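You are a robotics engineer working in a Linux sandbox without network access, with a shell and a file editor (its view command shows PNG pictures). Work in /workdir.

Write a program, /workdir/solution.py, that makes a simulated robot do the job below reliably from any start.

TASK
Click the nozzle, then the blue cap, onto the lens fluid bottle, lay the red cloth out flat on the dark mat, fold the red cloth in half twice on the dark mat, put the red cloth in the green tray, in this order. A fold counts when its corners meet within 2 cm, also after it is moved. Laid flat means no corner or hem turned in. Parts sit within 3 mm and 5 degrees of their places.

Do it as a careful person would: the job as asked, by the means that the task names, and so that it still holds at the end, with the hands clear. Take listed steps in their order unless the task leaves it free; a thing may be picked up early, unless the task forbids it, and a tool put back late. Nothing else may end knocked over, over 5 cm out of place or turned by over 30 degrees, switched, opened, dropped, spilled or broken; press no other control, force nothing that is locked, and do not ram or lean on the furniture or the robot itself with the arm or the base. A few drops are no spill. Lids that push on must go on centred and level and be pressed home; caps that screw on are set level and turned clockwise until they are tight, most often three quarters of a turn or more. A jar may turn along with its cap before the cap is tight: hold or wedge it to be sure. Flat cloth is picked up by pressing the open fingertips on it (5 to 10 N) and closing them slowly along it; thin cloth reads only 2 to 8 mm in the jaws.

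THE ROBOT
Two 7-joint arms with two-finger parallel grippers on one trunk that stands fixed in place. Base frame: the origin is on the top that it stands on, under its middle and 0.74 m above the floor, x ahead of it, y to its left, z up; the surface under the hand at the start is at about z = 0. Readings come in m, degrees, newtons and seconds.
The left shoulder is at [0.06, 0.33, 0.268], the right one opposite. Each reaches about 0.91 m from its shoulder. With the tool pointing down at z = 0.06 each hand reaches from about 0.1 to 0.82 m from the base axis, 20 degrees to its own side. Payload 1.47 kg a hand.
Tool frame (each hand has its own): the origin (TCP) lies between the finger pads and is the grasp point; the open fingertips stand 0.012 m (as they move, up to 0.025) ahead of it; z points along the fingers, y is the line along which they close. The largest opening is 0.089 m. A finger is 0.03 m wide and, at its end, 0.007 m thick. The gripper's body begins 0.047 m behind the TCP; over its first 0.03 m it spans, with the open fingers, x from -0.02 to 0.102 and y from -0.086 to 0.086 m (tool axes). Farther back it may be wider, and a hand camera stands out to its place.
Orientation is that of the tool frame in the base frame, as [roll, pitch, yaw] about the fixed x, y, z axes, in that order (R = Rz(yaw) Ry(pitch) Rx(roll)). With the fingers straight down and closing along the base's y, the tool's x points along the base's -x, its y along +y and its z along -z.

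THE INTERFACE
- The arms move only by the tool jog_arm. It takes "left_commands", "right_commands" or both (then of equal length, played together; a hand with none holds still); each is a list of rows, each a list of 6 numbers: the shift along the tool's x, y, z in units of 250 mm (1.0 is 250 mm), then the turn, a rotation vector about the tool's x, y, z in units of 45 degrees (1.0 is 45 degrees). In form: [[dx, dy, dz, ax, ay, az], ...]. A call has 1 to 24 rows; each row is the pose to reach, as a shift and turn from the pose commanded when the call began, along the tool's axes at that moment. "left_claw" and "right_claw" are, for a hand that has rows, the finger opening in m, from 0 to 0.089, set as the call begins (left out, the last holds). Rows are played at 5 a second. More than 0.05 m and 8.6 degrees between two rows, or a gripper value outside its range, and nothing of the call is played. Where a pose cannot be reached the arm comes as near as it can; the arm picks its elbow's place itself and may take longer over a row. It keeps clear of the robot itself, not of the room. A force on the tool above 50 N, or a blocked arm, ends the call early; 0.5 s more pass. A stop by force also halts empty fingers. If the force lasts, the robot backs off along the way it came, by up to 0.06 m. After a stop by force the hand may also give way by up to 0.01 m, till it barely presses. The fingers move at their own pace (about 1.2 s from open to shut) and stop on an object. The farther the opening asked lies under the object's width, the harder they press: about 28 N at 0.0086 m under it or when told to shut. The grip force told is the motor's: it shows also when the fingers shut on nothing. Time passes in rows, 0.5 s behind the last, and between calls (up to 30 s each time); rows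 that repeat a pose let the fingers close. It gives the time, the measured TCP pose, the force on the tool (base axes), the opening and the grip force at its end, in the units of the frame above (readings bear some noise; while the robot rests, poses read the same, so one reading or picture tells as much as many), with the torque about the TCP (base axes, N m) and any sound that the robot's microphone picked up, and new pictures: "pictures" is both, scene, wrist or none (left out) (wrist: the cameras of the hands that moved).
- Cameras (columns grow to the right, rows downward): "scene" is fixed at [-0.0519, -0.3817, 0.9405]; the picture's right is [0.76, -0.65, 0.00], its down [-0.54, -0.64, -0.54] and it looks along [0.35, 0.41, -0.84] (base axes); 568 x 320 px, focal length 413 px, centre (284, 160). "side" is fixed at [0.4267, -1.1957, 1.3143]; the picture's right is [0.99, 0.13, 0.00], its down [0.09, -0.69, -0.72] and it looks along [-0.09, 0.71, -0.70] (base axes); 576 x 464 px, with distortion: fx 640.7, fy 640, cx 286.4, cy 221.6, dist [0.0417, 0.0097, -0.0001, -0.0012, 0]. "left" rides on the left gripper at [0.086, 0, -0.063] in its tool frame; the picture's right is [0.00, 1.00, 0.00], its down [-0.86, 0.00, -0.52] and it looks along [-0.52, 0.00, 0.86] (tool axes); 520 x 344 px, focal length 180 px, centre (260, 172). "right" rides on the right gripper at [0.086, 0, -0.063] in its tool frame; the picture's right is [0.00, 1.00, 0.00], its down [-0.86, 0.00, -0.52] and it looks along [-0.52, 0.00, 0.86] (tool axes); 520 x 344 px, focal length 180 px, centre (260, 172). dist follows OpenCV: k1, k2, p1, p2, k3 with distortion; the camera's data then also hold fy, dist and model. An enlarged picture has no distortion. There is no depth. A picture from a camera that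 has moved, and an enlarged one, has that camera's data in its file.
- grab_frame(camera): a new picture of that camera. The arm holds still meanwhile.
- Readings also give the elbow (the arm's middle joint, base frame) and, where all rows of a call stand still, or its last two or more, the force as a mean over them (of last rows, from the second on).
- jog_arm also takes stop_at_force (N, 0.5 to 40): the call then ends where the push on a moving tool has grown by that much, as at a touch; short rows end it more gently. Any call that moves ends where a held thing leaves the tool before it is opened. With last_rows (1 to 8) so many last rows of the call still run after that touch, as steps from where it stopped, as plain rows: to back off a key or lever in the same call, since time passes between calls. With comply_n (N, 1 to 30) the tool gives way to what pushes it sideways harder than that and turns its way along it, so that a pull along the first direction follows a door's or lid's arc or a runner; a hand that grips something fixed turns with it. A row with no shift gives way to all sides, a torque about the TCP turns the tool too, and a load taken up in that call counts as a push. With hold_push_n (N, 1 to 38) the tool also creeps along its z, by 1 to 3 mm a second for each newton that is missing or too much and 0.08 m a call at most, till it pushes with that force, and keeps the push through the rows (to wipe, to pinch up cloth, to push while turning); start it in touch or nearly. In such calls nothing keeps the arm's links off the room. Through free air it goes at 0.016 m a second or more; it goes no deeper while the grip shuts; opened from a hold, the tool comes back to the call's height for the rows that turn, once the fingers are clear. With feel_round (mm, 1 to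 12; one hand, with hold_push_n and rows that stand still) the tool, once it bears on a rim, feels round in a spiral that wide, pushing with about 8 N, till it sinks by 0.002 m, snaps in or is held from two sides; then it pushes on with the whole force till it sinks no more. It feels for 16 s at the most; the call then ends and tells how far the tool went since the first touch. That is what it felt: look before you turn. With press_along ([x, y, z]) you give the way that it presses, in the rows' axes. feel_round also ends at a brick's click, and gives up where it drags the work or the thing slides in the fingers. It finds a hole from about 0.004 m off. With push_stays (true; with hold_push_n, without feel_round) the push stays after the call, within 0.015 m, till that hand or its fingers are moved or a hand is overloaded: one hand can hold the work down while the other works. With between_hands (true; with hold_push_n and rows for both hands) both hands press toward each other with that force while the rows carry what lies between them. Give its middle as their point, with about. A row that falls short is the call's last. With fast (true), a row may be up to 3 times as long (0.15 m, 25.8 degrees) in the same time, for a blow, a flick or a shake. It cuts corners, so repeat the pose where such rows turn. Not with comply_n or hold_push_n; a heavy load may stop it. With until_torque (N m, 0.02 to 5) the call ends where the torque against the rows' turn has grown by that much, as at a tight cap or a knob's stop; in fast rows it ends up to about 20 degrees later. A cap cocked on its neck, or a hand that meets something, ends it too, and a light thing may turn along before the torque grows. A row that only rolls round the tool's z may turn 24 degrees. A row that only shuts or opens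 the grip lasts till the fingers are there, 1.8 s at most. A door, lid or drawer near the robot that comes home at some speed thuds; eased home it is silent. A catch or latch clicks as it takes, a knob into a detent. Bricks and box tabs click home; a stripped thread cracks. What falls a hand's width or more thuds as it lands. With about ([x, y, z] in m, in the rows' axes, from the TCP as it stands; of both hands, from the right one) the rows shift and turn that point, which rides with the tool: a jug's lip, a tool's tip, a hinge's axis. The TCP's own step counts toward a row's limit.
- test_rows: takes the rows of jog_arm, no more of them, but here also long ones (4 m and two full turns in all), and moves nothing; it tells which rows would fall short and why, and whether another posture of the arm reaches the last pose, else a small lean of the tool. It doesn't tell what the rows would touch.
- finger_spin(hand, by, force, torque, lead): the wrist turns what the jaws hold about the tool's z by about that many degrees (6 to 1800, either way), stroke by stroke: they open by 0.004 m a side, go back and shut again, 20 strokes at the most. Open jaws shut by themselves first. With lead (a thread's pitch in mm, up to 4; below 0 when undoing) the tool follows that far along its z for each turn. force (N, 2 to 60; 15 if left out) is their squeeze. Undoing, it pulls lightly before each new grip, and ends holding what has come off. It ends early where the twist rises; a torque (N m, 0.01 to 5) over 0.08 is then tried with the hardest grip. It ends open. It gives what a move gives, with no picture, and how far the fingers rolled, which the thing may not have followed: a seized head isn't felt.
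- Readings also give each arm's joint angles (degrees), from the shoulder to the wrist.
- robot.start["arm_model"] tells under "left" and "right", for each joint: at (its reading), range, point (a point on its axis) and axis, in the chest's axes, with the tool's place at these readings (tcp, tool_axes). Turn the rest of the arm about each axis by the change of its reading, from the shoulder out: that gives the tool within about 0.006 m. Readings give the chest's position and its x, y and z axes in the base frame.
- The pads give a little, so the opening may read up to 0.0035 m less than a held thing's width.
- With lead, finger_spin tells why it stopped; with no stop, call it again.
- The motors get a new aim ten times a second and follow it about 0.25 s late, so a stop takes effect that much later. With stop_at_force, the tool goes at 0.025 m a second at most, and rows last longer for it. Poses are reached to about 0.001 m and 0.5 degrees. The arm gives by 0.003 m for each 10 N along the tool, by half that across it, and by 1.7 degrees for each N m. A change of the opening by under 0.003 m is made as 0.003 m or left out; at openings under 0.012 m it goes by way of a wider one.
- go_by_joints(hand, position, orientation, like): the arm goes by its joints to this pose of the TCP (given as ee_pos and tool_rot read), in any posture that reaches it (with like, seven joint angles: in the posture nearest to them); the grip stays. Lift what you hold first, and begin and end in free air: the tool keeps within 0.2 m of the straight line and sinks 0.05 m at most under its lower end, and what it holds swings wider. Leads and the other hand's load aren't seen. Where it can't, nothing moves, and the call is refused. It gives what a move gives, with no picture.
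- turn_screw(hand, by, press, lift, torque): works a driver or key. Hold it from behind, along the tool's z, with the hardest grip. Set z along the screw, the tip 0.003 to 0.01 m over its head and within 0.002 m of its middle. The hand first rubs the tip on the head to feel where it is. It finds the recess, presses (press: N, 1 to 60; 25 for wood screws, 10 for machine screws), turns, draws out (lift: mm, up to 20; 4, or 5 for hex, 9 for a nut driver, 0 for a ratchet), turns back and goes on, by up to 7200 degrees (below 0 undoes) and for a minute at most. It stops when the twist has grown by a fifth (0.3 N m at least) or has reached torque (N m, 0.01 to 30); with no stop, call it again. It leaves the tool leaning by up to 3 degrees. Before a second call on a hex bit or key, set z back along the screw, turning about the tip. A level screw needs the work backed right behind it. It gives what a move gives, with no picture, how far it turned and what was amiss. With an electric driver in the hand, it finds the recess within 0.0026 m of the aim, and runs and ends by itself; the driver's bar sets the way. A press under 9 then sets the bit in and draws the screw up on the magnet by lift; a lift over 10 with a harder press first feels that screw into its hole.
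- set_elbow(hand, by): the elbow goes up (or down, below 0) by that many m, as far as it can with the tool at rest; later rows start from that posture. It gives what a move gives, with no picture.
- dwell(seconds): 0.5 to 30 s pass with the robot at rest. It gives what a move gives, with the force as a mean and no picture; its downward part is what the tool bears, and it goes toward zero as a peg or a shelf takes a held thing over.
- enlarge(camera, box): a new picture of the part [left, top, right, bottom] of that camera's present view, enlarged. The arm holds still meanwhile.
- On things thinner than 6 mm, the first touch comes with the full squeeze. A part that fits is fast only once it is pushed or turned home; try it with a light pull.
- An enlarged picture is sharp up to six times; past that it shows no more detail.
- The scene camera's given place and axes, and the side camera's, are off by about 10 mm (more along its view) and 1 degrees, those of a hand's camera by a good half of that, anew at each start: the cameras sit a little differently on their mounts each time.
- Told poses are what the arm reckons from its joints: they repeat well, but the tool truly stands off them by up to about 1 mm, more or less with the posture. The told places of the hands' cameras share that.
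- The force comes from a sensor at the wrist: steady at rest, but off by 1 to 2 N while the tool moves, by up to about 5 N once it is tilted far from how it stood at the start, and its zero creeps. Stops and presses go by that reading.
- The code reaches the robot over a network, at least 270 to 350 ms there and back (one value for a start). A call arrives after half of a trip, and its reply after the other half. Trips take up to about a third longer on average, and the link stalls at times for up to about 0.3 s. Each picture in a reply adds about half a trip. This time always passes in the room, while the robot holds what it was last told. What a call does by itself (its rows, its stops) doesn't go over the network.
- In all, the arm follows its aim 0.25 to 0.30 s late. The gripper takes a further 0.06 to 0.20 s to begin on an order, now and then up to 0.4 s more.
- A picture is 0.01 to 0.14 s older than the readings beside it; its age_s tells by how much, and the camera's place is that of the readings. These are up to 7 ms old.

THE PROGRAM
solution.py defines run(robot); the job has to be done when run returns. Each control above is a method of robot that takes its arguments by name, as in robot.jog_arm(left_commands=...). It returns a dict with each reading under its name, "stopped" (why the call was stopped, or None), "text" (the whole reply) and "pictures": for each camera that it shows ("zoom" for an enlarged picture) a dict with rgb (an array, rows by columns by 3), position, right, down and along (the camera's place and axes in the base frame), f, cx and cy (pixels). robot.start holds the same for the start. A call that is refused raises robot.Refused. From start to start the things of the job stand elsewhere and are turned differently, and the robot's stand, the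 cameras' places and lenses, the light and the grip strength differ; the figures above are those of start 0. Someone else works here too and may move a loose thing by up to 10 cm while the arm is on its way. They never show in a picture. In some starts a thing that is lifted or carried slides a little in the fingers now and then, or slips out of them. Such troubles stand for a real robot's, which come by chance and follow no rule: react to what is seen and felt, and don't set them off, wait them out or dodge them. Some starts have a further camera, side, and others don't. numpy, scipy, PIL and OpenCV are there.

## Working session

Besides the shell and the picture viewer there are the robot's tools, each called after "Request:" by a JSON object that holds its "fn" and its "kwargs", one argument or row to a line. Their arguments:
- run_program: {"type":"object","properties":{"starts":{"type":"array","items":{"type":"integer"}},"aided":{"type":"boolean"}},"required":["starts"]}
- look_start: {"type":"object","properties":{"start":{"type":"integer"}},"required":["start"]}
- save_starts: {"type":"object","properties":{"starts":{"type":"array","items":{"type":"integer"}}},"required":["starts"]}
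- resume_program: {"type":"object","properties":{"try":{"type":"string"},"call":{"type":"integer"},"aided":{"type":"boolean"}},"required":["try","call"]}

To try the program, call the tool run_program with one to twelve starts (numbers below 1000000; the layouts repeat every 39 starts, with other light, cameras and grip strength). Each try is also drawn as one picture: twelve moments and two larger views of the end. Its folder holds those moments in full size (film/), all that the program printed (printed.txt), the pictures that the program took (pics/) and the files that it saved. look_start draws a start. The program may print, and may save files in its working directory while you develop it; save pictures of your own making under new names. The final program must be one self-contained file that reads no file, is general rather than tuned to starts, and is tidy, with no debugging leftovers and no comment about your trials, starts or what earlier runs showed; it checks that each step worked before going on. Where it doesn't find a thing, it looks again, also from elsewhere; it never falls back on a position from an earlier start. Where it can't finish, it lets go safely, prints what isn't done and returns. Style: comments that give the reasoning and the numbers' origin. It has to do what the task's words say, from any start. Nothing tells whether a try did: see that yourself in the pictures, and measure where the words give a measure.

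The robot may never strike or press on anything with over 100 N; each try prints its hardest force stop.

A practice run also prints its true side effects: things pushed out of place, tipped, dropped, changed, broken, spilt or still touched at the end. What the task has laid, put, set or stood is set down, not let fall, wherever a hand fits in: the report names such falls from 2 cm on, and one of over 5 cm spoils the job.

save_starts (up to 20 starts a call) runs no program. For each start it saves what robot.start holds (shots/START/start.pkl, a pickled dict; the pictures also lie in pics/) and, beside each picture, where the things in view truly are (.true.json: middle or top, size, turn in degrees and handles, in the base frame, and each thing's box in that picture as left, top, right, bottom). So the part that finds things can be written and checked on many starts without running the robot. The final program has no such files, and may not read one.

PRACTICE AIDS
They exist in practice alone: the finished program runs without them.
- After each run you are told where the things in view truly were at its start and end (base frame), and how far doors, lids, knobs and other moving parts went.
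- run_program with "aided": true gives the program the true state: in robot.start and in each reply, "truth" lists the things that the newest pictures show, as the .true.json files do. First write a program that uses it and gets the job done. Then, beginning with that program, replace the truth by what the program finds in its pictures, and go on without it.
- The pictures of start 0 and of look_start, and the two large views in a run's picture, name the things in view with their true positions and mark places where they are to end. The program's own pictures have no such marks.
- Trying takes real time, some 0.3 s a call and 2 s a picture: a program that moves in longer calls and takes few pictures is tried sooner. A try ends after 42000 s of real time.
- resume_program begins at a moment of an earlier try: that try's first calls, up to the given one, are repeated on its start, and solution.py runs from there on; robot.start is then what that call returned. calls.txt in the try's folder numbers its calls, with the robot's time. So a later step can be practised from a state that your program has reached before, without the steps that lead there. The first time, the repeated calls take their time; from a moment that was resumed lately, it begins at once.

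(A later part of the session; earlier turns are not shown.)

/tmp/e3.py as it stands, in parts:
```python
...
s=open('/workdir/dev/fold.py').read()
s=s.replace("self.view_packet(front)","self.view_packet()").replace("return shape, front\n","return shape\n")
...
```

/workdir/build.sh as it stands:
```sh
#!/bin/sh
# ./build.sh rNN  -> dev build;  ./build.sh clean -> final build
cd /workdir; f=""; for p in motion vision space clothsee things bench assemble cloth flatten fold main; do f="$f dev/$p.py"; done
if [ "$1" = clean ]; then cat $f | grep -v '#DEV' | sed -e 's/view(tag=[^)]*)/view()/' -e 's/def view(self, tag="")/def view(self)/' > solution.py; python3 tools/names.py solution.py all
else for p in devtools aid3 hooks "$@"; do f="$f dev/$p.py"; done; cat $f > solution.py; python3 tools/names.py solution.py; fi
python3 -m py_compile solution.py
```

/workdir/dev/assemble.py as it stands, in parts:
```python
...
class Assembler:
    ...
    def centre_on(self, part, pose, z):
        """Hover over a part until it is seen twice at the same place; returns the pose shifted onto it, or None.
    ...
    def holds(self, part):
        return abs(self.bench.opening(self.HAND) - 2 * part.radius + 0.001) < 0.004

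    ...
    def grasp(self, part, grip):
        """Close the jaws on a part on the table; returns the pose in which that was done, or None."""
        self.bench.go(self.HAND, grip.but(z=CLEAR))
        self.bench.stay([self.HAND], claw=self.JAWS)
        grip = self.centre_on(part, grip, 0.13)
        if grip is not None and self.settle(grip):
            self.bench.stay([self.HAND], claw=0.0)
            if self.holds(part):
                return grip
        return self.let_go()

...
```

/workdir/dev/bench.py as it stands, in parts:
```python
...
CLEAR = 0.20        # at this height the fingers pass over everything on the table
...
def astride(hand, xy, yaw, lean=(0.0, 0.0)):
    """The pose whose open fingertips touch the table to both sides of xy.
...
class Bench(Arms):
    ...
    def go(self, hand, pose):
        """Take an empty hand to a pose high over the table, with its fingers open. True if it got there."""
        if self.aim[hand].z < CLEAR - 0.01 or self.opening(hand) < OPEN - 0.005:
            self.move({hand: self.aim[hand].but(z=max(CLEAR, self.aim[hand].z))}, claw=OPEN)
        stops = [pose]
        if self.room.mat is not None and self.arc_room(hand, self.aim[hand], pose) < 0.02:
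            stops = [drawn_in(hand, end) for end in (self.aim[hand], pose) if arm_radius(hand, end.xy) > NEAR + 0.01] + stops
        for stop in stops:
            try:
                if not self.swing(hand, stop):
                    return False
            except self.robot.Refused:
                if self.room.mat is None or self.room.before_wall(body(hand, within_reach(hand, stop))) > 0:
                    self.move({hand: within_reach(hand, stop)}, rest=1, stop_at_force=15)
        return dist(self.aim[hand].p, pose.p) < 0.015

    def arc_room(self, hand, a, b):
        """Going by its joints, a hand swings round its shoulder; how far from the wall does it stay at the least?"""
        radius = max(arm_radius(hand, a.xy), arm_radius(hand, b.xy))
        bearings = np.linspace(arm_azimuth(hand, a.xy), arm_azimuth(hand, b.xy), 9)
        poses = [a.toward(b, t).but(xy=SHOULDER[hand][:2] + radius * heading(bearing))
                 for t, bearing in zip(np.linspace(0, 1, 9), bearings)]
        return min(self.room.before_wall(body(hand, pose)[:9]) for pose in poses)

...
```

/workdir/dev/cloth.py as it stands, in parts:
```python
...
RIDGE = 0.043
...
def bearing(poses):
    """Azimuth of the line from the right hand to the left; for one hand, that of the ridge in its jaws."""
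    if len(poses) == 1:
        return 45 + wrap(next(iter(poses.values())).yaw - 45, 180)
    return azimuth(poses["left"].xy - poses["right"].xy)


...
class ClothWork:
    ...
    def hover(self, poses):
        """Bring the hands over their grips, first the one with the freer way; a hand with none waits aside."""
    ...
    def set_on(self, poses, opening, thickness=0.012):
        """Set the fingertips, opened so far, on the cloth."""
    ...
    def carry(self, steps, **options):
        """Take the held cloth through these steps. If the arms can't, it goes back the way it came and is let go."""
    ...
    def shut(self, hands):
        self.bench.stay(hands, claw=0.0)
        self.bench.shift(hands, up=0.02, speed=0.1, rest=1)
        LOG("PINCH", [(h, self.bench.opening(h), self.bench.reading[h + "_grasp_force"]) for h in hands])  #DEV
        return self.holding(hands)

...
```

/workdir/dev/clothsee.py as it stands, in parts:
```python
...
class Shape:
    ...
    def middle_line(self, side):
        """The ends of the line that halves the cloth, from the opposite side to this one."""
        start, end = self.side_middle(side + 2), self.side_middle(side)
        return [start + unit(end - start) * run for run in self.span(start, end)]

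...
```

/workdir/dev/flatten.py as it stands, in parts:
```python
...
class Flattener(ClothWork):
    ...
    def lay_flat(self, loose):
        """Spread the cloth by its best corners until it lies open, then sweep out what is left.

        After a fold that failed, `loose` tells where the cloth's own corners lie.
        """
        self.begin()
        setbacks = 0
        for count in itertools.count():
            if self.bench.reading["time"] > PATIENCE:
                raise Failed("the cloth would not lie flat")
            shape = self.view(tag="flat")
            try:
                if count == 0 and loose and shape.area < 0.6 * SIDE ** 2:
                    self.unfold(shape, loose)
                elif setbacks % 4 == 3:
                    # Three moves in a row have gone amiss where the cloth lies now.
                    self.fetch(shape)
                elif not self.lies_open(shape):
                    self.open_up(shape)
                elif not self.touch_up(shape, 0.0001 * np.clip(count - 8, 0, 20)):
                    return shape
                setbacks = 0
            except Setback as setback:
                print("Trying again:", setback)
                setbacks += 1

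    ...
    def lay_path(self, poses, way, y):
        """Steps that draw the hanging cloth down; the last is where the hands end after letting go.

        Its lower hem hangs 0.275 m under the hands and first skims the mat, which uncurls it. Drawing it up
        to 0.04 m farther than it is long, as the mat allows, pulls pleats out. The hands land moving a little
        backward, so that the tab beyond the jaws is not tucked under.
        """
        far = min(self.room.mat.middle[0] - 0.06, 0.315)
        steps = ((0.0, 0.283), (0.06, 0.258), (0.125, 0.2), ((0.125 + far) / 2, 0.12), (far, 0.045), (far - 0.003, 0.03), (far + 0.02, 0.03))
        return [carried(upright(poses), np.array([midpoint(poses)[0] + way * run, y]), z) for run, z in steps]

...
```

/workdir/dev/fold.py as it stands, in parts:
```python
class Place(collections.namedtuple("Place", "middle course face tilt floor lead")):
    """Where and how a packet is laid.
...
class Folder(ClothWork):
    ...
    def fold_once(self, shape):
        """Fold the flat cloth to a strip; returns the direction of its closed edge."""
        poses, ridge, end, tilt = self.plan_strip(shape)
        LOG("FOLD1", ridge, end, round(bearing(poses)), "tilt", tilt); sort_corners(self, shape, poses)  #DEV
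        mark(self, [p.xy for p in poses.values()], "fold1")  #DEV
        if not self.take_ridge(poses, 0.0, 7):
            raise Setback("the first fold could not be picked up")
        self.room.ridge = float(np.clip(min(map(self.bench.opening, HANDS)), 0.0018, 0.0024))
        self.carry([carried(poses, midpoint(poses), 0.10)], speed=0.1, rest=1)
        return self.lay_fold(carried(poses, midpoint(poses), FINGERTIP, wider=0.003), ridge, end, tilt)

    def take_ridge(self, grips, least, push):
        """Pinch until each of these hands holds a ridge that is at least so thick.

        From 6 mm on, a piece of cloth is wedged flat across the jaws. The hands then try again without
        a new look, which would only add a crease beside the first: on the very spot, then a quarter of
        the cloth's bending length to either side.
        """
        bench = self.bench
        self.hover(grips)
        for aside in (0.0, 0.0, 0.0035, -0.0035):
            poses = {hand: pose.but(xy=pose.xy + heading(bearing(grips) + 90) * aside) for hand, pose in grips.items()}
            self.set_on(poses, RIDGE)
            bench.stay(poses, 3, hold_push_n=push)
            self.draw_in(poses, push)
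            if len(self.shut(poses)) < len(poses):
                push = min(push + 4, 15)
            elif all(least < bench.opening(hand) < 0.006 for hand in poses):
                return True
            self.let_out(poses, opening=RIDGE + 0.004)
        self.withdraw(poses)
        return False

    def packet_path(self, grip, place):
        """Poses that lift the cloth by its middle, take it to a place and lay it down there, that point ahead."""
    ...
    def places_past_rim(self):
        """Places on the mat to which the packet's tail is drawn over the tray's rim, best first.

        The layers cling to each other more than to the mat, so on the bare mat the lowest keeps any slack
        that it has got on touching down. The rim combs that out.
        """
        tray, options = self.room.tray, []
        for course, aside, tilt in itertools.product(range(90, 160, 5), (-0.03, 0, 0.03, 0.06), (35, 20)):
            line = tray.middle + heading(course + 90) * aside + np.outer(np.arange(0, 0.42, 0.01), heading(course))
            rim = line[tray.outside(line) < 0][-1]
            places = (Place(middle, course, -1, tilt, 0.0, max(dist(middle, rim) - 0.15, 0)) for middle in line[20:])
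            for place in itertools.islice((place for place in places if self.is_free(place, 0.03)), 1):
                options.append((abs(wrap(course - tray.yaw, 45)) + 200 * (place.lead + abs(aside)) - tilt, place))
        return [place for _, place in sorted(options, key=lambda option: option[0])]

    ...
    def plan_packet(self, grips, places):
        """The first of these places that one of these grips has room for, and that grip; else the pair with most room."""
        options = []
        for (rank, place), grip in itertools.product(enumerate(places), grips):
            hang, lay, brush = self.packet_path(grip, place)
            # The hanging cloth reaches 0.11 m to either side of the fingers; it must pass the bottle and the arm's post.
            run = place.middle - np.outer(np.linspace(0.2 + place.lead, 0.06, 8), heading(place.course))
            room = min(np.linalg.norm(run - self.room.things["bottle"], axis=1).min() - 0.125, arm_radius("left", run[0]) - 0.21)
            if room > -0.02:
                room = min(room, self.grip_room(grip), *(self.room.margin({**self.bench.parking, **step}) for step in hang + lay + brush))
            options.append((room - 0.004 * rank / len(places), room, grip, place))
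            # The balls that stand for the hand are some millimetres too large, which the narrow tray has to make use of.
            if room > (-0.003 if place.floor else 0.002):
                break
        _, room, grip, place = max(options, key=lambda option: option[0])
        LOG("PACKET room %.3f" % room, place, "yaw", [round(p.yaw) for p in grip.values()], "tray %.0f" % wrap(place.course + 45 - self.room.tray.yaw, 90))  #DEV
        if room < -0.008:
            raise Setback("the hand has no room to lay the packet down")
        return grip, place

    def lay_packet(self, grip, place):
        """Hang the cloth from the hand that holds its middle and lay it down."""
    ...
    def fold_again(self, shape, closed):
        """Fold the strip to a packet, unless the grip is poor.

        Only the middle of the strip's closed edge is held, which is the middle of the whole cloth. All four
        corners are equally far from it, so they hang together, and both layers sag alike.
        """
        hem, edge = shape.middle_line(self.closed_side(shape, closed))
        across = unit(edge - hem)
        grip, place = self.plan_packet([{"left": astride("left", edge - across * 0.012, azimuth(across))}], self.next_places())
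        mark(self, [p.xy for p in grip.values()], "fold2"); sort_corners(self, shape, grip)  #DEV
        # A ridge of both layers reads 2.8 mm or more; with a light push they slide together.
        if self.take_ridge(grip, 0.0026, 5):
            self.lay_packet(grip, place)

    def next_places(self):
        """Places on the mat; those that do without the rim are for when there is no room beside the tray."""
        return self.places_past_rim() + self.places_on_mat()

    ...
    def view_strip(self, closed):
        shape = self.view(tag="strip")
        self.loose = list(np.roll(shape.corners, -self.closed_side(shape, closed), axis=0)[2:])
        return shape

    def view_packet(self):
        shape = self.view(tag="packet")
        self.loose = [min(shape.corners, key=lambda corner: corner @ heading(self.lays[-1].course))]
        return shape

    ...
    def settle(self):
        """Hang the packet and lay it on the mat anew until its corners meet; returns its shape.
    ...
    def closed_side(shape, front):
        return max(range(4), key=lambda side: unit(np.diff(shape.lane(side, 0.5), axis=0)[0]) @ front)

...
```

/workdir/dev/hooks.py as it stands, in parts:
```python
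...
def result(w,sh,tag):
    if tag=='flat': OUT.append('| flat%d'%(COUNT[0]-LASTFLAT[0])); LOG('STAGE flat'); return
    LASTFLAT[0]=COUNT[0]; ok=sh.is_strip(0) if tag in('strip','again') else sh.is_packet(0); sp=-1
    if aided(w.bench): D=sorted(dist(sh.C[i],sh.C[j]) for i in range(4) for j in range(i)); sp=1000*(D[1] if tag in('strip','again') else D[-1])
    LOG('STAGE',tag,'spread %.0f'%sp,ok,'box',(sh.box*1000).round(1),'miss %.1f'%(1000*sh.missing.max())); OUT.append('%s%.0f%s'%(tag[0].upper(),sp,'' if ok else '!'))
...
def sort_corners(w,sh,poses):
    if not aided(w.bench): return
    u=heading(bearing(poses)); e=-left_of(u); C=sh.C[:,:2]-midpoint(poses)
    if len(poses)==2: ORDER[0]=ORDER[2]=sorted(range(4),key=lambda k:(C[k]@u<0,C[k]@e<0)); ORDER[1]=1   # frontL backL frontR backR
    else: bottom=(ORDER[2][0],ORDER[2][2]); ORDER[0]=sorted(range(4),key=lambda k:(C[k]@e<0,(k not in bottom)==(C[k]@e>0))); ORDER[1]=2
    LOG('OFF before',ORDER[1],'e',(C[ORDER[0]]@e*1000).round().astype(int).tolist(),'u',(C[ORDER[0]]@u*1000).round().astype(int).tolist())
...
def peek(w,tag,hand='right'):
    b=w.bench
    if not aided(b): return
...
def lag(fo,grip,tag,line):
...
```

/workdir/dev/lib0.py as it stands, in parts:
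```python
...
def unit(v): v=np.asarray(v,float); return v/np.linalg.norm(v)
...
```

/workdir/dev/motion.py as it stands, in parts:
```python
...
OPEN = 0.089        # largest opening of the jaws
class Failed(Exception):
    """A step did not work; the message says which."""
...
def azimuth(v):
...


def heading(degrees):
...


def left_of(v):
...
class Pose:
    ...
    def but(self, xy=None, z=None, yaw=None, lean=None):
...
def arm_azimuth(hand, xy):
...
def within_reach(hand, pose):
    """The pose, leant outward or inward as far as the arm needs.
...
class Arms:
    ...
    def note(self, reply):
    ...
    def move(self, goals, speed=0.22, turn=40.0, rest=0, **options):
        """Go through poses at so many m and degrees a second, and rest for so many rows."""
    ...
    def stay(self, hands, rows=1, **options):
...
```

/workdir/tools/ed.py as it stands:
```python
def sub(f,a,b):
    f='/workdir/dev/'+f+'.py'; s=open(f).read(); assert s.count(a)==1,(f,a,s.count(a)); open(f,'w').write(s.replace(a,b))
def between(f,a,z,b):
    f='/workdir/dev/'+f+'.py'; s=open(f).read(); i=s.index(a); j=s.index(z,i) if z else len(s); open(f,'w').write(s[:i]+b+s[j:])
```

```bash
cd /workdir && cp dev/fold.py dev/fold_v20.py && cp dev/bench.py dev/bench_v5.py && cp dev/flatten.py dev/flatten_v13.py && cp dev/assemble.py dev/assemble_v5.py && cat > /tmp/e.py <<'E'
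exec(open('/workdir/tools/ed.py').read())
# 1
sub('bench','''            self.move({hand: self.aim[hand].but(z=max(CLEAR, self.aim[hand].z))}, claw=OPEN)
        stops = [pose]''','''            self.move({hand: self.aim[hand].but(z=max(CLEAR, self.aim[hand].z))}, claw=OPEN)
        self.work_free(hand)
        stops = [pose]''')
sub('bench','''    def arc_room(self, hand, a, b):''','''    def work_free(self, hand):
        """Raise a hand that a joint at its end keeps down: going by its joints from there, it could sink onto the table."""
        for count in itertools.count():
            if self.aim[hand].z > CLEAR - 0.05:
                return
            if count == 4:
                raise Failed(f"the {hand} hand can't rise")
            pose = self.aim[hand]
            pose = pose.but(yaw=pose.yaw + np.clip(arm_azimuth(hand, pose.xy) - pose.yaw, -15, 15))
            self.move({hand: pose}, stop_at_force=10)
            self.note(self.robot.set_elbow(hand=hand, by=0.2))
            self.move({hand: within_reach(hand, pose.but(z=CLEAR, lean=(0, 0)))}, stop_at_force=10)

    def arc_room(self, hand, a, b):''')
# 2
sub('fold','''        for course, aside, tilt in itertools.product(range(90, 160, 5), (-0.03, 0, 0.03, 0.06), (35, 20)):''','''        for course, aside in itertools.product(range(90, 160, 5), (-0.03, 0, 0.03, 0.06)):''')
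sub('fold','''            places = (Place(middle, course, -1, tilt, 0.0,''','''            # Tilted back further, the wrist would come too close to its shoulder.
            places = (Place(middle, course, -1, 10, 0.0,''')
sub('fold','''200 * (place.lead + abs(aside)) - tilt, place))''','''200 * (place.lead + abs(aside)), place))''')
sub('fold','''            if room > -0.02:
''','''            # A tilt across the arm's way uses up some of the last joint's range.
            room = min(room, *((138 - abs(pose.yaw - arm_azimuth(hand, pose.xy))) / 5000 for hand, pose in lay[-1].items()))
            if room > -0.02:
''')
sub('fold','''        grip, place = self.plan_packet([{"left": astride("left", edge - across * 0.012, azimuth(across))}], self.next_places())''',
'''        grips = [{"left": astride("left", edge - across * 0.012, azimuth(across) + flip)} for flip in (0, 180)]
        grip, place = self.plan_packet(grips, self.next_places())''')
# 3
sub('assemble','''        grip = self.centre_on(part, grip, 0.13)
        if grip is not None and self.settle(grip):
            self.bench.stay([self.HAND], claw=0.0)
            if self.holds(part):
                return grip
''','''        centred = self.centre_on(part, grip, 0.13)
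        if centred is None:
            # Something may hide the part from this side; the next try looks from another.
            self.blocked += [grip.but(yaw=grip.yaw + turn) for turn in (-45, 0, 45)]
        elif self.settle(centred):
            self.bench.stay([self.HAND], claw=0.0)
            if self.holds(part):
                return centred
''')
# 4
sub('flatten','0.0001 * np.clip(count - 8, 0, 20)','0.0004 * np.clip(count - 2, 0, 5)')
sub('flatten','self.room.mat.middle[0] - 0.06, 0.315','self.room.mat.middle[0] - 0.07, 0.315')
E
python3 /tmp/e.py && ./build.sh r44 && timeout 500 python3 tools/dry6.py
```

```text
0 m[0.49 0.17] c105 f-1 t10 l0.00 y35 r0.013 0s |  c-30 f1 t35 l0.00 y59 r0.002 |  c-35 f1 t35 l0.00 y60 r0.000 0s
1 m[0.45 0.1 ] c100 f-1 t10 l0.01 y35 r0.012 0s |  c-45 f1 t35 l0.00 y54 r0.004 |  c-50 f1 t5 l0.00 y55 r0.002 1s
2 m[0.51 0.02] c100 f-1 t10 l0.03 y34 r0.011 0s |  c-45 f1 t35 l0.00 y54 r0.008 |  c-55 f1 t5 l0.00 y55 r0.001 1s
3 m[0.44 0.03] c125 f-1 t10 l0.00 y34 r0.005 0s |  c-45 f1 t35 l0.00 y80 r0.002 |  c-65 f1 t5 l0.00 y80 r-0.001 1s
4 m[0.5  0.05] c100 f-1 t10 l0.01 y34 r0.012 0s |  c-45 f1 t35 l0.00 y55 r0.003 |  c-60 f1 t5 l0.00 y55 r-0.001 1s
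5 m[0.5  0.16] c95 f-1 t10 l0.00 y35 r0.015 0s |  c-45 f1 t35 l0.00 y50 r0.017 |  c-40 f1 t35 l0.00 y49 r0.002 0s
6 m[0.41 0.02] c130 f-1 t10 l0.00 y35 r0.003 0s |  c-45 f1 t35 l0.00 y84 r0.014 |  c-55 f1 t20 l0.00 y85 r-0.002 0s
7 m[0.43 0.05] c110 f-1 t10 l0.00 y35 r0.009 0s |  c-45 f1 t20 l0.00 y65 r0.014 |  c-70 f1 t35 l0.00 y65 r0.001 0s
8 m[0.48 0.12] c105 f-1 t10 l0.00 y34 r0.012 0s |  c-45 f1 t35 l0.00 y60 r0.004 |  c-35 f1 t35 l0.00 y59 r0.001 0s
9 m[0.5  0.14] c110 f-1 t10 l0.00 y35 r0.012 0s |  c-45 f1 t20 l0.00 y65 r0.005 |  c-90 f1 t20 l0.00 y65 r-0.001 1s
10 m[0.34 0.09] c130 f-1 t10 l0.00 y35 r0.003 0s |  c-45 f1 t35 l0.00 y84 r0.004 |  c-50 f1 t35 l0.00 y85 r-0.001 0s
11 m[0.43 0.11] c130 f-1 t10 l0.00 y35 r0.005 0s |  c-45 f1 t20 l0.00 y84 r0.017 |  c-60 f1 t5 l0.00 y85 r0.001 1s
12 m[0.45 0.1 ] c95 f-1 t10 l0.00 y35 r0.014 0s |  c-45 f1 t35 l0.00 y50 r0.004 |  c-60 f1 t5 l0.00 y50 r-0.002 1s
13 m[0.46 0.15] c110 f-1 t10 l0.00 y35 r0.012 0s |  c-45 f1 t35 l0.00 y64 r0.008 |  c-60 f1 t5 l0.00 y65 r-0.002 1s
14 m[0.38 0.1 ] c130 f-1 t10 l0.00 y35 r0.004 0s |  c-45 f1 t20 l0.00 y84 r0.005 |  c-45 f1 t35 l0.00 y85 r0.000 0s
15 m[0.33 0.08] c120 f-1 t10 l0.00 y35 r0.005 0s |  c-45 f1 t35 l0.00 y75 r0.005 |  c-60 f1 t35 l0.00 y75 r0.003 0s
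16 m[0.46 0.09] c115 f-1 t10 l0.00 y35 r0.009 0s |  c-45 f1 t35 l0.00 y69 r0.017 |  c-90 f1 t35 l0.00 y70 r-0.001 0s
17 m[0.4  0.13] c115 f-1 t10 l0.00 y34 r0.009 0s |  c-45 f1 t35 l0.00 y70 r0.008 |  c-90 f1 t35 l0.00 y70 r-0.001 1s
18 m[0.5  0.07] c100 f-1 t10 l0.00 y34 r0.012 0s |  c-45 f1 t20 l0.00 y55 r0.006 |  c-50 f1 t5 l0.00 y55 r0.001 1s
19 m[0.46 0.05] c115 f-1 t10 l0.00 y34 r0.008 0s |  c-45 f1 t35 l0.00 y70 r0.005 |  c-90 f1 t35 l0.00 y69 r-0.002 1s
20 m[0.45 0.15] c100 f-1 t10 l0.00 y35 r0.014 0s |  c-45 f1 t35 l0.00 y54 r0.008 |  c-35 f1 t35 l0.00 y55 r0.003 0s
21 m[0.42 0.1 ] c115 f-1 t10 l0.00 y34 r0.009 0s |  c-45 f1 t35 l0.00 y69 r0.005 |  c-65 f1 t35 l0.00 y70 r0.002 0s
22 m[0.33 0.17] c130 f-1 t10 l0.00 y34 r0.006 0s |  c-45 f1 t35 l0.00 y85 r0.017 |  c-50 f1 t35 l0.00 y84 r0.000 0s
23 m[ 0.34 -0.04] c-45 f1 t35 l0.00 y35 r0.007 0s |  c-45 f1 t35 l0.00 y0 r0.007 |  c-45 f1 t35 l0.00 y0 r0.002 0s
24 m[0.37 0.12] c125 f-1 t10 l0.00 y34 r0.006 0s |  c-45 f1 t35 l0.00 y80 r0.004 |  c-90 f1 t35 l0.00 y80 r0.001 0s
25 m[0.43 0.11] c110 f-1 t10 l0.00 y35 r0.010 0s |  c-45 f1 t35 l0.00 y65 r0.004 |  c-90 f1 t20 l0.00 y64 r-0.001 1s
26 m[0.47 0.06] c105 f-1 t10 l0.00 y34 r0.011 0s |  c-45 f1 t35 l0.00 y60 r0.005 |  c-30 f1 t35 l0.00 y60 r0.003 0s
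27 m[0.41 0.13] c110 f-1 t10 l0.00 y34 r0.011 0s |  c-45 f1 t35 l0.00 y65 r0.008 |  c-40 f1 t20 l0.00 y65 r-0.001 1s
28 m[0.32 0.08] c130 f-1 t10 l0.02 y35 r0.002 0s |  c-45 f1 t35 l0.00 y85 r0.004 |  c-50 f1 t35 l0.00 y85 r-0.002 0s
29 m[0.42 0.04] c115 f-1 t10 l0.00 y35 r0.007 0s |  c-45 f1 t35 l0.00 y70 r0.003 |  c-65 f1 t35 l0.00 y70 r0.003 0s
30 m[0.28 0.09] c125 f-1 t10 l0.00 y35 r0.003 0s |  c-45 f1 t35 l0.00 y80 r0.006 |  c-55 f1 t35 l0.00 y80 r0.002 0s
31 m[0.38 0.09] c125 f-1 t10 l0.00 y35 r0.005 0s |  c-45 f1 t35 l0.00 y80 r0.002 |  c-55 f1 t35 l0.00 y80 r-0.000 0s
32 m[0.37 0.08] c125 f-1 t10 l0.00 y34 r0.005 0s |  c-45 f1 t20 l0.00 y80 r0.007 |  c-55 f1 t35 l0.00 y80 r0.001 0s
33 m[0.43 0.16] c120 f-1 t10 l0.00 y35 r0.009 0s |  c-45 f1 t35 l0.00 y74 r0.009 |  c-60 f1 t35 l0.00 y75 r0.000 1s
34 m[0.39 0.21] c115 f-1 t10 l0.00 y34 r0.012 0s |  c-45 f1 t35 l0.00 y70 r0.008 |  c-65 f1 t35 l0.00 y69 r0.002 0s
35 m[0.49 0.13] c110 f-1 t10 l0.00 y35 r0.011 0s |  c-45 f1 t20 l0.00 y65 r0.008 |  c-45 f1 t20 l0.00 y65 r-0.002 1s
36 m[0.51 0.05] c105 f-1 t10 l0.02 y34 r0.011 0s |  c-45 f1 t35 l0.00 y60 r0.008 |  c-60 f1 t5 l0.00 y60 r0.000 1s
37 m[0.39 0.09] c135 f-1 t10 l0.00 y35 r0.003 0s |  c-45 f1 t35 l0.00 y90 r0.002 |  c-55 f1 t20 l0.00 y90 r-0.004 1s
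38 m[0.51 0.15] c100 f-1 t10 l0.00 y35 r0.014 0s |  c-45 f1 t20 l0.00 y54 r0.011 |  c-40 f1 t20 l0.00 y55 r-0.003 1s
```

```bash
cd /workdir && cat > /tmp/e.py <<'E'
exec(open('/workdir/tools/ed.py').read())
sub('fold','''        grips = [{"left": astride("left", edge - across * 0.012, azimuth(across) + flip)} for flip in (0, 180)]
        grip, place = self.plan_packet(grips, self.next_places())''','''        grip, place = self.plan_packet([{"left": astride("left", edge - across * 0.012, azimuth(across))}], self.next_places())''')
sub('fold','''        if not self.take_ridge(poses, 0.0, 7):''','''        # Jaws that stall with a few of their 28 N let the ridge slip.
        if not self.take_ridge(poses, 7, lambda hand: self.bench.reading[hand + "_grasp_force"] > 15):''')
sub('fold','''    def take_ridge(self, grips, least, push):
        """Pinch until each of these hands holds a ridge that is at least so thick.''','''    def take_ridge(self, grips, push, is_good):
        """Pinch until each of these hands holds a good ridge.''')
sub('fold','''all(least < bench.opening(hand) < 0.006 for hand in poses)''','''all(is_good(hand) and bench.opening(hand) < 0.006 for hand in poses)''')
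sub('fold','''self.take_ridge(grip, 0.0026, 5)''','''self.take_ridge(grip, 5, lambda hand: self.bench.opening(hand) > 0.0026)''')
E
python3 /tmp/e.py
cat > dev/r45.py <<'E'
RESUME=eval('dict(%s)'%open('/workdir/queue.txt').readline())['run']
def experiment(fo,closed,s):
    b=fo.bench; shape=fo.view_strip(closed); e=heading(azimuth(closed)-90)
    ORDER[2]=sorted(range(4),key=lambda k:((shape.C[k,:2]-shape.middle)@e<0,shape.C[k,2]))
    hem,edge=shape.middle_line(fo.closed_side(shape,closed)); across=unit(edge-hem)
    pose=astride('left',edge-across*s.get('inset',0.012)+left_of(across)*s.get('aside',0),azimuth(across),across*s.get('lean',0))
    grip,place=fo.plan_packet([{'left':pose}],fo.next_places()); sort_corners(fo,shape,grip); fo.hover(grip)
    P=s.get('P',(5,5,5)); op=s.get('op',RIDGE)
    fo.set_on(grip,op); b.stay(grip,3,hold_push_n=P[0])
    for k,(push,opening) in enumerate(zip(P,np.linspace(op,0.0055,len(P)+1)[1:])):
        b.move({'left':pose.but(z=b.aim['left'].z)},rest=1,hold_push_n=push,claw=opening)
        if s.get('pics'): peek(fo,'s%d'%k,'left')
    fo.shut(grip); OUT.append('w%.0f g%.0f'%(b.opening('left')*1e4,b.reading['left_grasp_force']))
    if s.get('pics'): peek(fo,'up','left')
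    if 0.0026<b.opening('left')<0.006:
        if s.get('lay'): fo.lay_packet(grip,place); shape=fo.view_packet(); result(fo,shape,'packet'); return
        hang,lay,_=fo.packet_path(grip,place); fo.carry(hang[:3],speed=0.1,turn=25,rest=3); lag(fo,grip,'hung',bearing(grip)); OUT.append([l for l in open('log.txt') if l.startswith('ST')][-1].split('|',3)[3][:40])
E
cat > queue.txt <<'E'
run='090_start33',pics=1
run='090_start33',P=(2.5,2.5,2.5),pics=1
run='090_start33',inset=0.004,pics=1
E
./build.sh res2 r45; grep -B6 -m1 "LOOK.* strip" runs/090_start33/log.txt | cut -c1-150;  grep -B6 -m1 "LOOK.* strip" runs/091_start35/log.txt | cut -c1-150
```

```text
OFF released 1 e [-142, -145, -134, -130] u [141, 145, -150, -151] z [1, 1, 1, 2] top 0.007 spread 5
  #127 jog_arm t270.9 real990 {'right_claw': 0.089} | r n1 [0.5326, 0.1166, 0.1995] F[-0.1, 0.1, -0.1] w0.0889 g0.1 J[50, 39, -11, 68, 7, 74, 94] 
  #128 go_by_joints t273.2 real992 {'hand': 'right'} | r n0 [0.365, -0.0424, 0.1991] F[-0.3, 0.0, 0.1] w0.0889 g0.0 J[46, -8, -2, 130, 0, 57, 98] 
  #129 go_by_joints t276.4 real995 {'hand': 'right'} | r n0 [0.3298, -0.3805, 0.2998] F[-0.2, 0.0, 0.1] w0.0889 g0.2 J[-10, -41, 0, 140, 0, 81, -10] 
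  #130 jog_arm t278.4 real996 {'left_claw': 0.089} | l n1 [0.3781, 0.3376, 0.1998] F[0.0, -0.2, 0.0] w0.0889 g0.1 J[-2, -28, 0, 148, 0, 60, -57] 
  #131 go_by_joints t281.2 real998 {'hand': 'left'} | l n0 [0.3382, 0.1937, 0.3365] F[0.2, 0.1, -0.1] w0.0889 g0.0 J[33, -45, -1, 140, -9, 72, 32] 
LOOK 6 strip call 133 t 281.2 area 0.524 open 0.52 top 0.007 sides [147. 296. 148. 294.] miss [2. 2. 2. 0.] d [291, 5, 296, 5, 295, 292] [(0, 87), (No
OFF released 1 e [-143, -145, -133, -136] u [146, 143, -149, -146] z [1, 3, 1, 6] top 0.01 spread 7
  #286 jog_arm t488.9 real815 {'right_claw': 0.089} | r n1 [0.5334, 0.0854, 0.1998] F[0.2, 0.1, -0.3] w0.0888 g0.1 J[59, 36, -27, 74, 16, 73, -92] 
  #287 go_by_joints t491.1 real817 {'hand': 'right'} | r n0 [0.3757, -0.0531, 0.1997] F[0.0, 0.0, 0.3] w0.0888 g0.1 J[39, -8, 2, 130, 0, 58, -84] 
  #288 go_by_joints t493.7 real819 {'hand': 'right'} | r n0 [0.33, -0.3805, 0.2997] F[0.1, 0.1, 0.3] w0.0888 g0.0 J[-10, -41, 0, 140, 0, 81, -10] 
  #289 jog_arm t495.7 real820 {'left_claw': 0.089} | l n1 [0.3786, 0.3073, 0.2] F[0.3, 0.3, 0.1] w0.0888 g0.1 J[-22, -31, 24, 148, 14, 61, -63] 
  #290 go_by_joints t498.8 real823 {'hand': 'left'} | l n0 [0.3394, 0.1677, 0.3377] F[0.4, -0.3, 0.0] w0.0888 g0.1 J[34, -42, 1, 139, -7, 70, 30] 
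LOOK 7 strip call 292 t 498.8 area 0.526 open 0.51 top 0.01 sides [148. 295. 147. 299.] miss [ 2.  2. -1.  3.] d [296, 4, 289, 7, 293, 292] [(3, 87), 
```

Request:
{"fn": "resume_program", "kwargs": {
  "try": "090_start33",
  "call": 131,
  "aided": true
}}

```text
start 33: the program ran to its end; ended at 312 s after 23 calls; force stops 0; side effects: wrap cloth is still touched; picture: runs/092_start33/film.png
truly, at the start (base frame, m): lens fluid bottle middle [0.121, -0.115, 0.037], turned 77.0 degrees; white dropper nozzle middle [0.272, -0.083, 0.014], turned -160.0 degrees; blue dropper cap middle [0.169, -0.054, 0.01], turned -62.0 degrees; red cloth middle [0.303, -0.299, 0.016], its own corners [[0.217, -0.235, 0.01], [0.269, -0.281, 0.001], [0.283, -0.427, 0.001], [0.428, -0.292, 0.001]], 31% lying open; dark mat top [0.405, 0.18, 0.0], turned 90.0 degrees; cloth tray top [0.574, -0.094, 0.004], turned -107.0 degrees; green tray middle [0.574, -0.094, 0.011], turned -107.0 degrees
truly, at the end (base frame, m): lens fluid bottle middle [0.121, -0.115, 0.037], turned 77.0 degrees; white dropper nozzle middle [0.272, -0.083, 0.014], turned -160.0 degrees; blue dropper cap middle [0.169, -0.054, 0.01], turned -62.0 degrees; red cloth middle [0.444, 0.219, 0.13], its own corners [[0.448, 0.207, 0.031], [0.433, 0.221, 0.034], [0.428, 0.218, 0.033], [0.453, 0.201, 0.036]], 10% lying open; dark mat top [0.405, 0.18, 0.0], turned 90.0 degrees; cloth tray top [0.574, -0.094, 0.004], turned -107.0 degrees; pegged wooden platter middle [0.305, -0.62, 0.019], turned -90.0 degrees; nylon glide ring middle [0.12, -0.545, 0.006], turned 90.0 degrees; green tray middle [0.574, -0.094, 0.011], turned -107.0 degrees; folded green t-shirt middle [0.305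, 0.551, 0.03], turned -89.0 degrees; folded orange t-shirt middle [0.311, 0.557, 0.01], turned -91.0 degrees; small yellow t-shirt middle [0.588, 0.57, 0.035], its own corners (two of the hem, then the upper outer ends) [[0.491, 0.549, 0.002], [0.581, 0.535, 0.001], [0.66, 0.5, 0.001], [0.554, 0.668, 0.001]], the middle of its top edge [0.686, 0.609, 0.008], 23% lying open; brass collar middle [0.12, -0.635, 0.004], turned 90.0 degrees
run='090_start33',pics=1
w33 g11  OI   3 FB  10   3 | ptp 10 spread 30 |  t312
```

```bash
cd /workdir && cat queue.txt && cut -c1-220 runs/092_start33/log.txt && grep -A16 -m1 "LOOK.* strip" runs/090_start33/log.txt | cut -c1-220
```

```text
run='090_start33',P=(2.5,2.5,2.5),pics=1
run='090_start33',inset=0.004,pics=1
SPEC run='090_start33',pics=1
  #2 go_by_joints t282.8 real813 {'hand': 'left'} | l n0 [0.3335, 0.1896, 0.3369] F[0.3, 0.1, -0.1] w0.0889 g0.0 J[32, -46, 0, 140, -7, 72, 31] 
LOOK 1 strip call 4 t 282.8 area 0.523 open 0.52 top 0.007 sides [147. 296. 148. 295.] miss [2. 2. 2. 0.] d [291, 5, 296, 5, 295, 292] [(0, 85), (None, 92), (None, 91), (2, 96)] hems [143. 295. 145. 294.]
PACKET room 0.009 Place(middle=array([0.4296, 0.1598]), course=120, face=-1, tilt=10, floor=0.0, lead=0) yaw [37] tray 1
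OFF before 2 e [147, 148, -148, -144] u [-134, -130, -137, -133]
  #5 go_by_joints t285.6 real816 {'hand': 'left'} | l n0 [0.452, 0.2251, 0.1997] F[0.2, 0.1, -0.2] w0.0889 g0.3 J[6, -10, 8, 133, 2, 58, 50] 
  #6 jog_arm t287.4 real817 {'left_claw': 0.043} | l n5 [0.451, 0.2251, 0.0505] F[0.3, -0.1, -0.1] w0.0425 g0.0 J[6, 7, 9, 142, -2, 31, 53] 
  #7 jog_arm t289.6 real823 {'stop_at_force': 3} | l n9 [0.4522, 0.2255, 0.026] F[0.6, 0.2, 0.9] w0.0425 g0.2 J[6, 11, 8, 142, -3, 26, 54] stopped in row 7 (left hand): the force on the tool changed by as much as was ask
  #8 jog_arm t291.1 real830 {'hold_push_n': 5} | l n3 [0.4527, 0.2252, 0.0257] F[-1.1, 0.3, 6.3] w0.0429 g0.8 J[6, 12, 8, 142, -3, 26, 54] 
  #9 jog_arm t292.3 real837 {'hold_push_n': 5, 'left_claw': 0.0305} | l n2 [0.4522, 0.2255, 0.0267] F[0.7, 0.6, 6.3] w0.0284 g1.3 J[6, 11, 8, 143, -3, 26, 54] 
  #12 jog_arm t294.5 real852 {'hold_push_n': 5, 'left_claw': 0.018} | l n2 [0.4514, 0.2251, 0.0272] F[1.1, -0.3, 3.2] w0.0161 g0.4 J[7, 11, 8, 142, -4, 27, 55] 
  #15 jog_arm t297.5 real867 {'hold_push_n': 5, 'left_claw': 0.0055} | l n2 [0.4515, 0.2252, 0.0267] F[-0.3, -0.1, 6.2] w0.0048 g1.2 J[7, 11, 8, 142, -4, 27, 54] 
  #18 jog_arm t304.3 real915 {'left_claw': 0.0} | l n1 [0.4516, 0.2252, 0.0267] F[0.6, -0.1, 3.9] w0.0035 g11.4 J[7, 11, 8, 143, -4, 26, 54] 
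  #19 jog_arm t305.7 real925 {} | l n3 [0.4501, 0.2255, 0.0444] F[0.2, 0.1, -0.3] w0.0033 g11.1 J[6, 8, 8, 143, -2, 30, 53] 
PINCH [('left', 0.0033, 11.1)]
  #22 jog_arm t311.5 real958 {} | l n20 [0.4388, 0.2155, 0.2411] F[0.3, -0.1, -0.7] w0.0033 g10.7 J[27, -24, 6, 147, -46, 52, 97] 
ST hung   way   8  16 -13 -11 | u   3   3  -6   0 | z  -3   3  -1   0 | OI   3 FB  10   3 | ptp 10 spread 30 | at -17 -188 w 33
LOOK 6 strip call 133 t 281.2 area 0.524 open 0.52 top 0.007 sides [147. 296. 148. 294.] miss [2. 2. 2. 0.] d [291, 5, 296, 5, 295, 292] [(0, 87), (None, 91), (None, 92), (2, 97)] hems [143. 295. 145. 294.]
STAGE strip spread 5 True box [150.9 299.2] miss 2.1
PACKET room 0.023 Place(middle=array([0.4296, 0.1599]), course=120, face=-1, tilt=35, floor=0.0, lead=0) yaw [37] tray 1
OFF before 2 e [147, 148, -147, -144] u [-134, -129, -136, -132]
  #134 go_by_joints t284.0 real1002 {'hand': 'left'} | l n0 [0.451, 0.225, 0.1994] F[0.3, -0.1, 0.4] w0.0889 g0.0 J[4, -10, 10, 133, 2, 58, 50] 
  #135 jog_arm t285.9 real1004 {'left_claw': 0.043} | l n5 [0.4514, 0.2247, 0.0506] F[0.3, 0.0, 0.0] w0.0425 g0.0 J[4, 7, 11, 142, -2, 30, 53] 
  #136 jog_arm t288.2 real1013 {'stop_at_force': 3} | l n10 [0.452, 0.2254, 0.026] F[0.7, -0.2, 1.1] w0.0425 g0.3 J[5, 11, 10, 143, -4, 26, 54] stopped in row 8 (left hand): the force on the tool changed by as much as wa
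  #137 jog_arm t289.7 real1025 {'hold_push_n': 5} | l n3 [0.4522, 0.2253, 0.0258] F[-0.7, 0.3, 4.9] w0.0429 g0.4 J[5, 11, 10, 142, -4, 26, 54] 
  #138 jog_arm t291.5 real1034 {'hold_push_n': 5, 'left_claw': 0.0305} | l n2 [0.4519, 0.2252, 0.0267] F[-0.2, 0.7, 6.8] w0.0297 g1.4 J[4, 11, 10, 142, -4, 26, 54] 
  #139 jog_arm t293.3 real1047 {'hold_push_n': 5, 'left_claw': 0.018} | l n2 [0.4507, 0.2246, 0.027] F[0.7, -0.1, 4.7] w0.018 g1.1 J[5, 11, 10, 143, -5, 27, 55] 
  #140 jog_arm t295.2 real1060 {'hold_push_n': 5, 'left_claw': 0.0055} | l n2 [0.4505, 0.2253, 0.0266] F[0.4, 0.0, 4.4] w0.0048 g0.1 J[4, 11, 10, 143, -4, 26, 55] 
  #141 jog_arm t296.9 real1072 {'left_claw': 0.0} | l n1 [0.4501, 0.2254, 0.0265] F[0.7, -0.1, 3.8] w0.002 g27.8 J[4, 11, 10, 143, -4, 26, 54] 
  #142 jog_arm t298.4 real1082 {} | l n3 [0.4493, 0.2255, 0.0448] F[0.2, 0.1, -0.3] w0.002 g28.1 J[4, 8, 10, 143, -2, 30, 54] 
PINCH [('left', 0.002, 28.1)]
  #143 jog_arm t299.4 real1093 {} | l n1 [0.4502, 0.2258, 0.0297] F[0.3, 0.0, 0.2] w0.002 g28.1 J[5, 10, 10, 143, -4, 27, 54] 
  #144 jog_arm t300.7 real1102 {'hold_push_n': 5} | l n2 [0.4501, 0.2255, 0.0268] F[0.2, 0.2, 1.3] w0.002 g27.5 J[5, 11, 10, 143, -4, 26, 54] 
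  #145 jog_arm t302.9 real1114 {'hold_push_n': 5, 'left_claw': 0.047} | l n3 [0.4506, 0.2253, 0.0251] F[-1.1, 0.2, 5.7] w0.0473 g0.6 J[5, 11, 10, 143, -4, 26, 55] 
```

```bash
cd /workdir && python3 tools/sheet.py 4 380 runs/092_start33/p_*.jpg; cat > queue.txt <<'E'
run='090_start33'
run='090_start33',P=(2.5,2.5,2.5)
run='090_start33',inset=0.005
run='090_start33',inset=0.02
E
```

```text
(no output)
```

View /workdir/views/s.png

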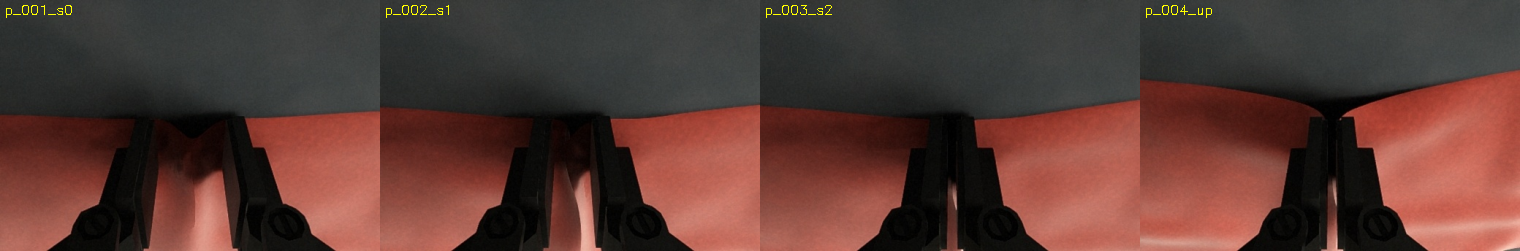

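Request:
{"fn": "resume_program", "kwargs": {
  "try": "090_start33",
  "call": 131,
  "aided": true
}}

```text
start 33: the program ran to its end; ended at 299 s after 13 calls; force stops 0; side effects: wrap cloth is still touched; picture: runs/093_start33/film.png
truly, at the start (base frame, m): lens fluid bottle middle [0.121, -0.115, 0.037], turned 77.0 degrees; white dropper nozzle middle [0.272, -0.083, 0.014], turned -160.0 degrees; blue dropper cap middle [0.169, -0.054, 0.01], turned -62.0 degrees; red cloth middle [0.303, -0.299, 0.016], its own corners [[0.217, -0.235, 0.01], [0.269, -0.281, 0.001], [0.283, -0.427, 0.001], [0.428, -0.292, 0.001]], 31% lying open; dark mat top [0.405, 0.18, 0.0], turned 90.0 degrees; cloth tray top [0.574, -0.094, 0.004], turned -107.0 degrees; green tray middle [0.574, -0.094, 0.011], turned -107.0 degrees
truly, at the end (base frame, m): lens fluid bottle middle [0.121, -0.115, 0.037], turned 77.0 degrees; white dropper nozzle middle [0.272, -0.083, 0.014], turned -160.0 degrees; blue dropper cap middle [0.169, -0.054, 0.01], turned -62.0 degrees; red cloth middle [0.407, 0.192, 0.005], its own corners [[0.451, 0.041, 0.001], [0.273, 0.266, 0.001], [0.269, 0.268, 0.001], [0.455, 0.044, 0.002]], 48% lying open; dark mat top [0.405, 0.18, 0.0], turned 90.0 degrees; cloth tray top [0.574, -0.094, 0.004], turned -107.0 degrees; green tray middle [0.574, -0.094, 0.011], turned -107.0 degrees; folded green t-shirt middle [0.305, 0.551, 0.03], turned -89.0 degrees; folded orange t-shirt middle [0.311, 0.557, 0.01], turned -91.0 degrees; small yellow t-shirt middle [0.588, 0.57, 0.035], its own corners (two of the hem, then the upper outer ends) [[0.491, 0.549, 0.002], [0.581, 0.535, 0.001], [0.66, 0.5, 0.001], [0.554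, 0.668, 0.001]], the middle of its top edge [0.686, 0.609, 0.008], 23% lying open; pegged wooden platter middle [0.305, -0.62, 0.019], turned -90.0 degrees; nylon glide ring middle [0.12, -0.545, 0.006], turned 90.0 degrees; brass collar middle [0.12, -0.635, 0.004], turned 90.0 degrees
run='090_start33'
w20 g28 t298
```

Request:
{"fn": "resume_program", "kwargs": {
  "try": "090_start33",
  "call": 131,
  "aided": true
}}

```text
start 33: the program ran to its end; ended at 298 s after 13 calls; force stops 0; side effects: wrap cloth is still touched; picture: runs/094_start33/film.png
truly, at the start (base frame, m): lens fluid bottle middle [0.121, -0.115, 0.037], turned 77.0 degrees; white dropper nozzle middle [0.272, -0.083, 0.014], turned -160.0 degrees; blue dropper cap middle [0.169, -0.054, 0.01], turned -62.0 degrees; red cloth middle [0.303, -0.299, 0.016], its own corners [[0.217, -0.235, 0.01], [0.269, -0.281, 0.001], [0.283, -0.427, 0.001], [0.428, -0.292, 0.001]], 31% lying open; dark mat top [0.405, 0.18, 0.0], turned 90.0 degrees; cloth tray top [0.574, -0.094, 0.004], turned -107.0 degrees; green tray middle [0.574, -0.094, 0.011], turned -107.0 degrees
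truly, at the end (base frame, m): lens fluid bottle middle [0.121, -0.115, 0.037], turned 77.0 degrees; white dropper nozzle middle [0.272, -0.083, 0.014], turned -160.0 degrees; blue dropper cap middle [0.169, -0.054, 0.01], turned -62.0 degrees; red cloth middle [0.408, 0.192, 0.005], its own corners [[0.453, 0.041, 0.001], [0.273, 0.266, 0.001], [0.269, 0.268, 0.001], [0.456, 0.045, 0.002]], 48% lying open; dark mat top [0.405, 0.18, 0.0], turned 90.0 degrees; cloth tray top [0.574, -0.094, 0.004], turned -107.0 degrees; green tray middle [0.574, -0.094, 0.011], turned -107.0 degrees; folded green t-shirt middle [0.305, 0.551, 0.03], turned -89.0 degrees; folded orange t-shirt middle [0.311, 0.557, 0.01], turned -91.0 degrees; small yellow t-shirt middle [0.588, 0.57, 0.035], its own corners (two of the hem, then the upper outer ends) [[0.491, 0.549, 0.002], [0.581, 0.535, 0.001], [0.66, 0.5, 0.001], [0.554, 0.668, 0.001]], the middle of its top edge [0.686, 0.609, 0.008], 23% lying open; pegged wooden platter middle [0.305, -0.62, 0.019], turned -90.0 degrees; nylon glide ring middle [0.12, -0.545, 0.006], turned 90.0 degrees; brass collar middle [0.12, -0.635, 0.004], turned 90.0 degrees
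run='090_start33',P=(2.5,2.5,2.5)
w15 g28 t298
```

Request:
{"fn": "resume_program", "kwargs": {
  "try": "090_start33",
  "call": 131,
  "aided": true
}}

```text
start 33: the program ran to its end; ended at 308 s after 15 calls; force stops 0; side effects: wrap cloth is still touched; picture: runs/095_start33/film.png
truly, at the start (base frame, m): lens fluid bottle middle [0.121, -0.115, 0.037], turned 77.0 degrees; white dropper nozzle middle [0.272, -0.083, 0.014], turned -160.0 degrees; blue dropper cap middle [0.169, -0.054, 0.01], turned -62.0 degrees; red cloth middle [0.303, -0.299, 0.016], its own corners [[0.217, -0.235, 0.01], [0.269, -0.281, 0.001], [0.283, -0.427, 0.001], [0.428, -0.292, 0.001]], 31% lying open; dark mat top [0.405, 0.18, 0.0], turned 90.0 degrees; cloth tray top [0.574, -0.094, 0.004], turned -107.0 degrees; green tray middle [0.574, -0.094, 0.011], turned -107.0 degrees
truly, at the end (base frame, m): lens fluid bottle middle [0.121, -0.115, 0.037], turned 77.0 degrees; white dropper nozzle middle [0.272, -0.083, 0.014], turned -160.0 degrees; blue dropper cap middle [0.169, -0.054, 0.01], turned -62.0 degrees; red cloth middle [0.445, 0.219, 0.125], its own corners [[0.446, 0.216, 0.025], [0.428, 0.223, 0.03], [0.422, 0.219, 0.028], [0.454, 0.212, 0.031]], 10% lying open; dark mat top [0.405, 0.18, 0.0], turned 90.0 degrees; cloth tray top [0.574, -0.094, 0.004], turned -107.0 degrees; pegged wooden platter middle [0.305, -0.62, 0.019], turned -90.0 degrees; nylon glide ring middle [0.12, -0.545, 0.006], turned 90.0 degrees; green tray middle [0.574, -0.094, 0.011], turned -107.0 degrees; folded green t-shirt middle [0.305, 0.551, 0.03], turned -89.0 degrees; folded orange t-shirt middle [0.311, 0.557, 0.01], turned -91.0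 degrees; small yellow t-shirt middle [0.588, 0.57, 0.035], its own corners (two of the hem, then the upper outer ends) [[0.491, 0.549, 0.002], [0.581, 0.535, 0.001], [0.66, 0.5, 0.001], [0.554, 0.668, 0.001]], the middle of its top edge [0.686, 0.609, 0.008], 23% lying open; brass collar middle [0.12, -0.635, 0.004], turned 90.0 degrees
run='090_start33',inset=0.005
w35 g7  OI   1 FB  21  10 | ptp 21 spread 32 |  t308
```

Request:
{"fn": "resume_program", "kwargs": {
  "try": "090_start33",
  "call": 131,
  "aided": true
}}

```text
start 33: the program ran to its end; ended at 309 s after 15 calls; force stops 0; side effects: wrap cloth is still touched; picture: runs/096_start33/film.png
truly, at the start (base frame, m): lens fluid bottle middle [0.121, -0.115, 0.037], turned 77.0 degrees; white dropper nozzle middle [0.272, -0.083, 0.014], turned -160.0 degrees; blue dropper cap middle [0.169, -0.054, 0.01], turned -62.0 degrees; red cloth middle [0.303, -0.299, 0.016], its own corners [[0.217, -0.235, 0.01], [0.269, -0.281, 0.001], [0.283, -0.427, 0.001], [0.428, -0.292, 0.001]], 31% lying open; dark mat top [0.405, 0.18, 0.0], turned 90.0 degrees; cloth tray top [0.574, -0.094, 0.004], turned -107.0 degrees; green tray middle [0.574, -0.094, 0.011], turned -107.0 degrees
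truly, at the end (base frame, m): lens fluid bottle middle [0.121, -0.115, 0.037], turned 77.0 degrees; white dropper nozzle middle [0.272, -0.083, 0.014], turned -160.0 degrees; blue dropper cap middle [0.169, -0.054, 0.01], turned -62.0 degrees; red cloth middle [0.441, 0.217, 0.135], its own corners [[0.444, 0.208, 0.036], [0.429, 0.213, 0.039], [0.424, 0.211, 0.038], [0.451, 0.199, 0.042]], 9% lying open; dark mat top [0.405, 0.18, 0.0], turned 90.0 degrees; cloth tray top [0.574, -0.094, 0.004], turned -107.0 degrees; pegged wooden platter middle [0.305, -0.62, 0.019], turned -90.0 degrees; nylon glide ring middle [0.12, -0.545, 0.006], turned 90.0 degrees; green tray middle [0.574, -0.094, 0.011], turned -107.0 degrees; folded green t-shirt middle [0.305, 0.551, 0.03], turned -89.0 degrees; folded orange t-shirt middle [0.311, 0.557, 0.01], turned -91.0 degrees; small yellow t-shirt middle [0.588, 0.57, 0.035], its own corners (two of the hem, then the upper outer ends) [[0.491, 0.549, 0.002], [0.581, 0.535, 0.001], [0.66, 0.5, 0.001], [0.554, 0.668, 0.001]], the middle of its top edge [0.686, 0.609, 0.008], 23% lying open; brass collar middle [0.12, -0.635, 0.004], turned 90.0 degrees
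run='090_start33',inset=0.02
w40 g6  OI   3 FB  14   9 | ptp 14 spread 30 |  t308
```

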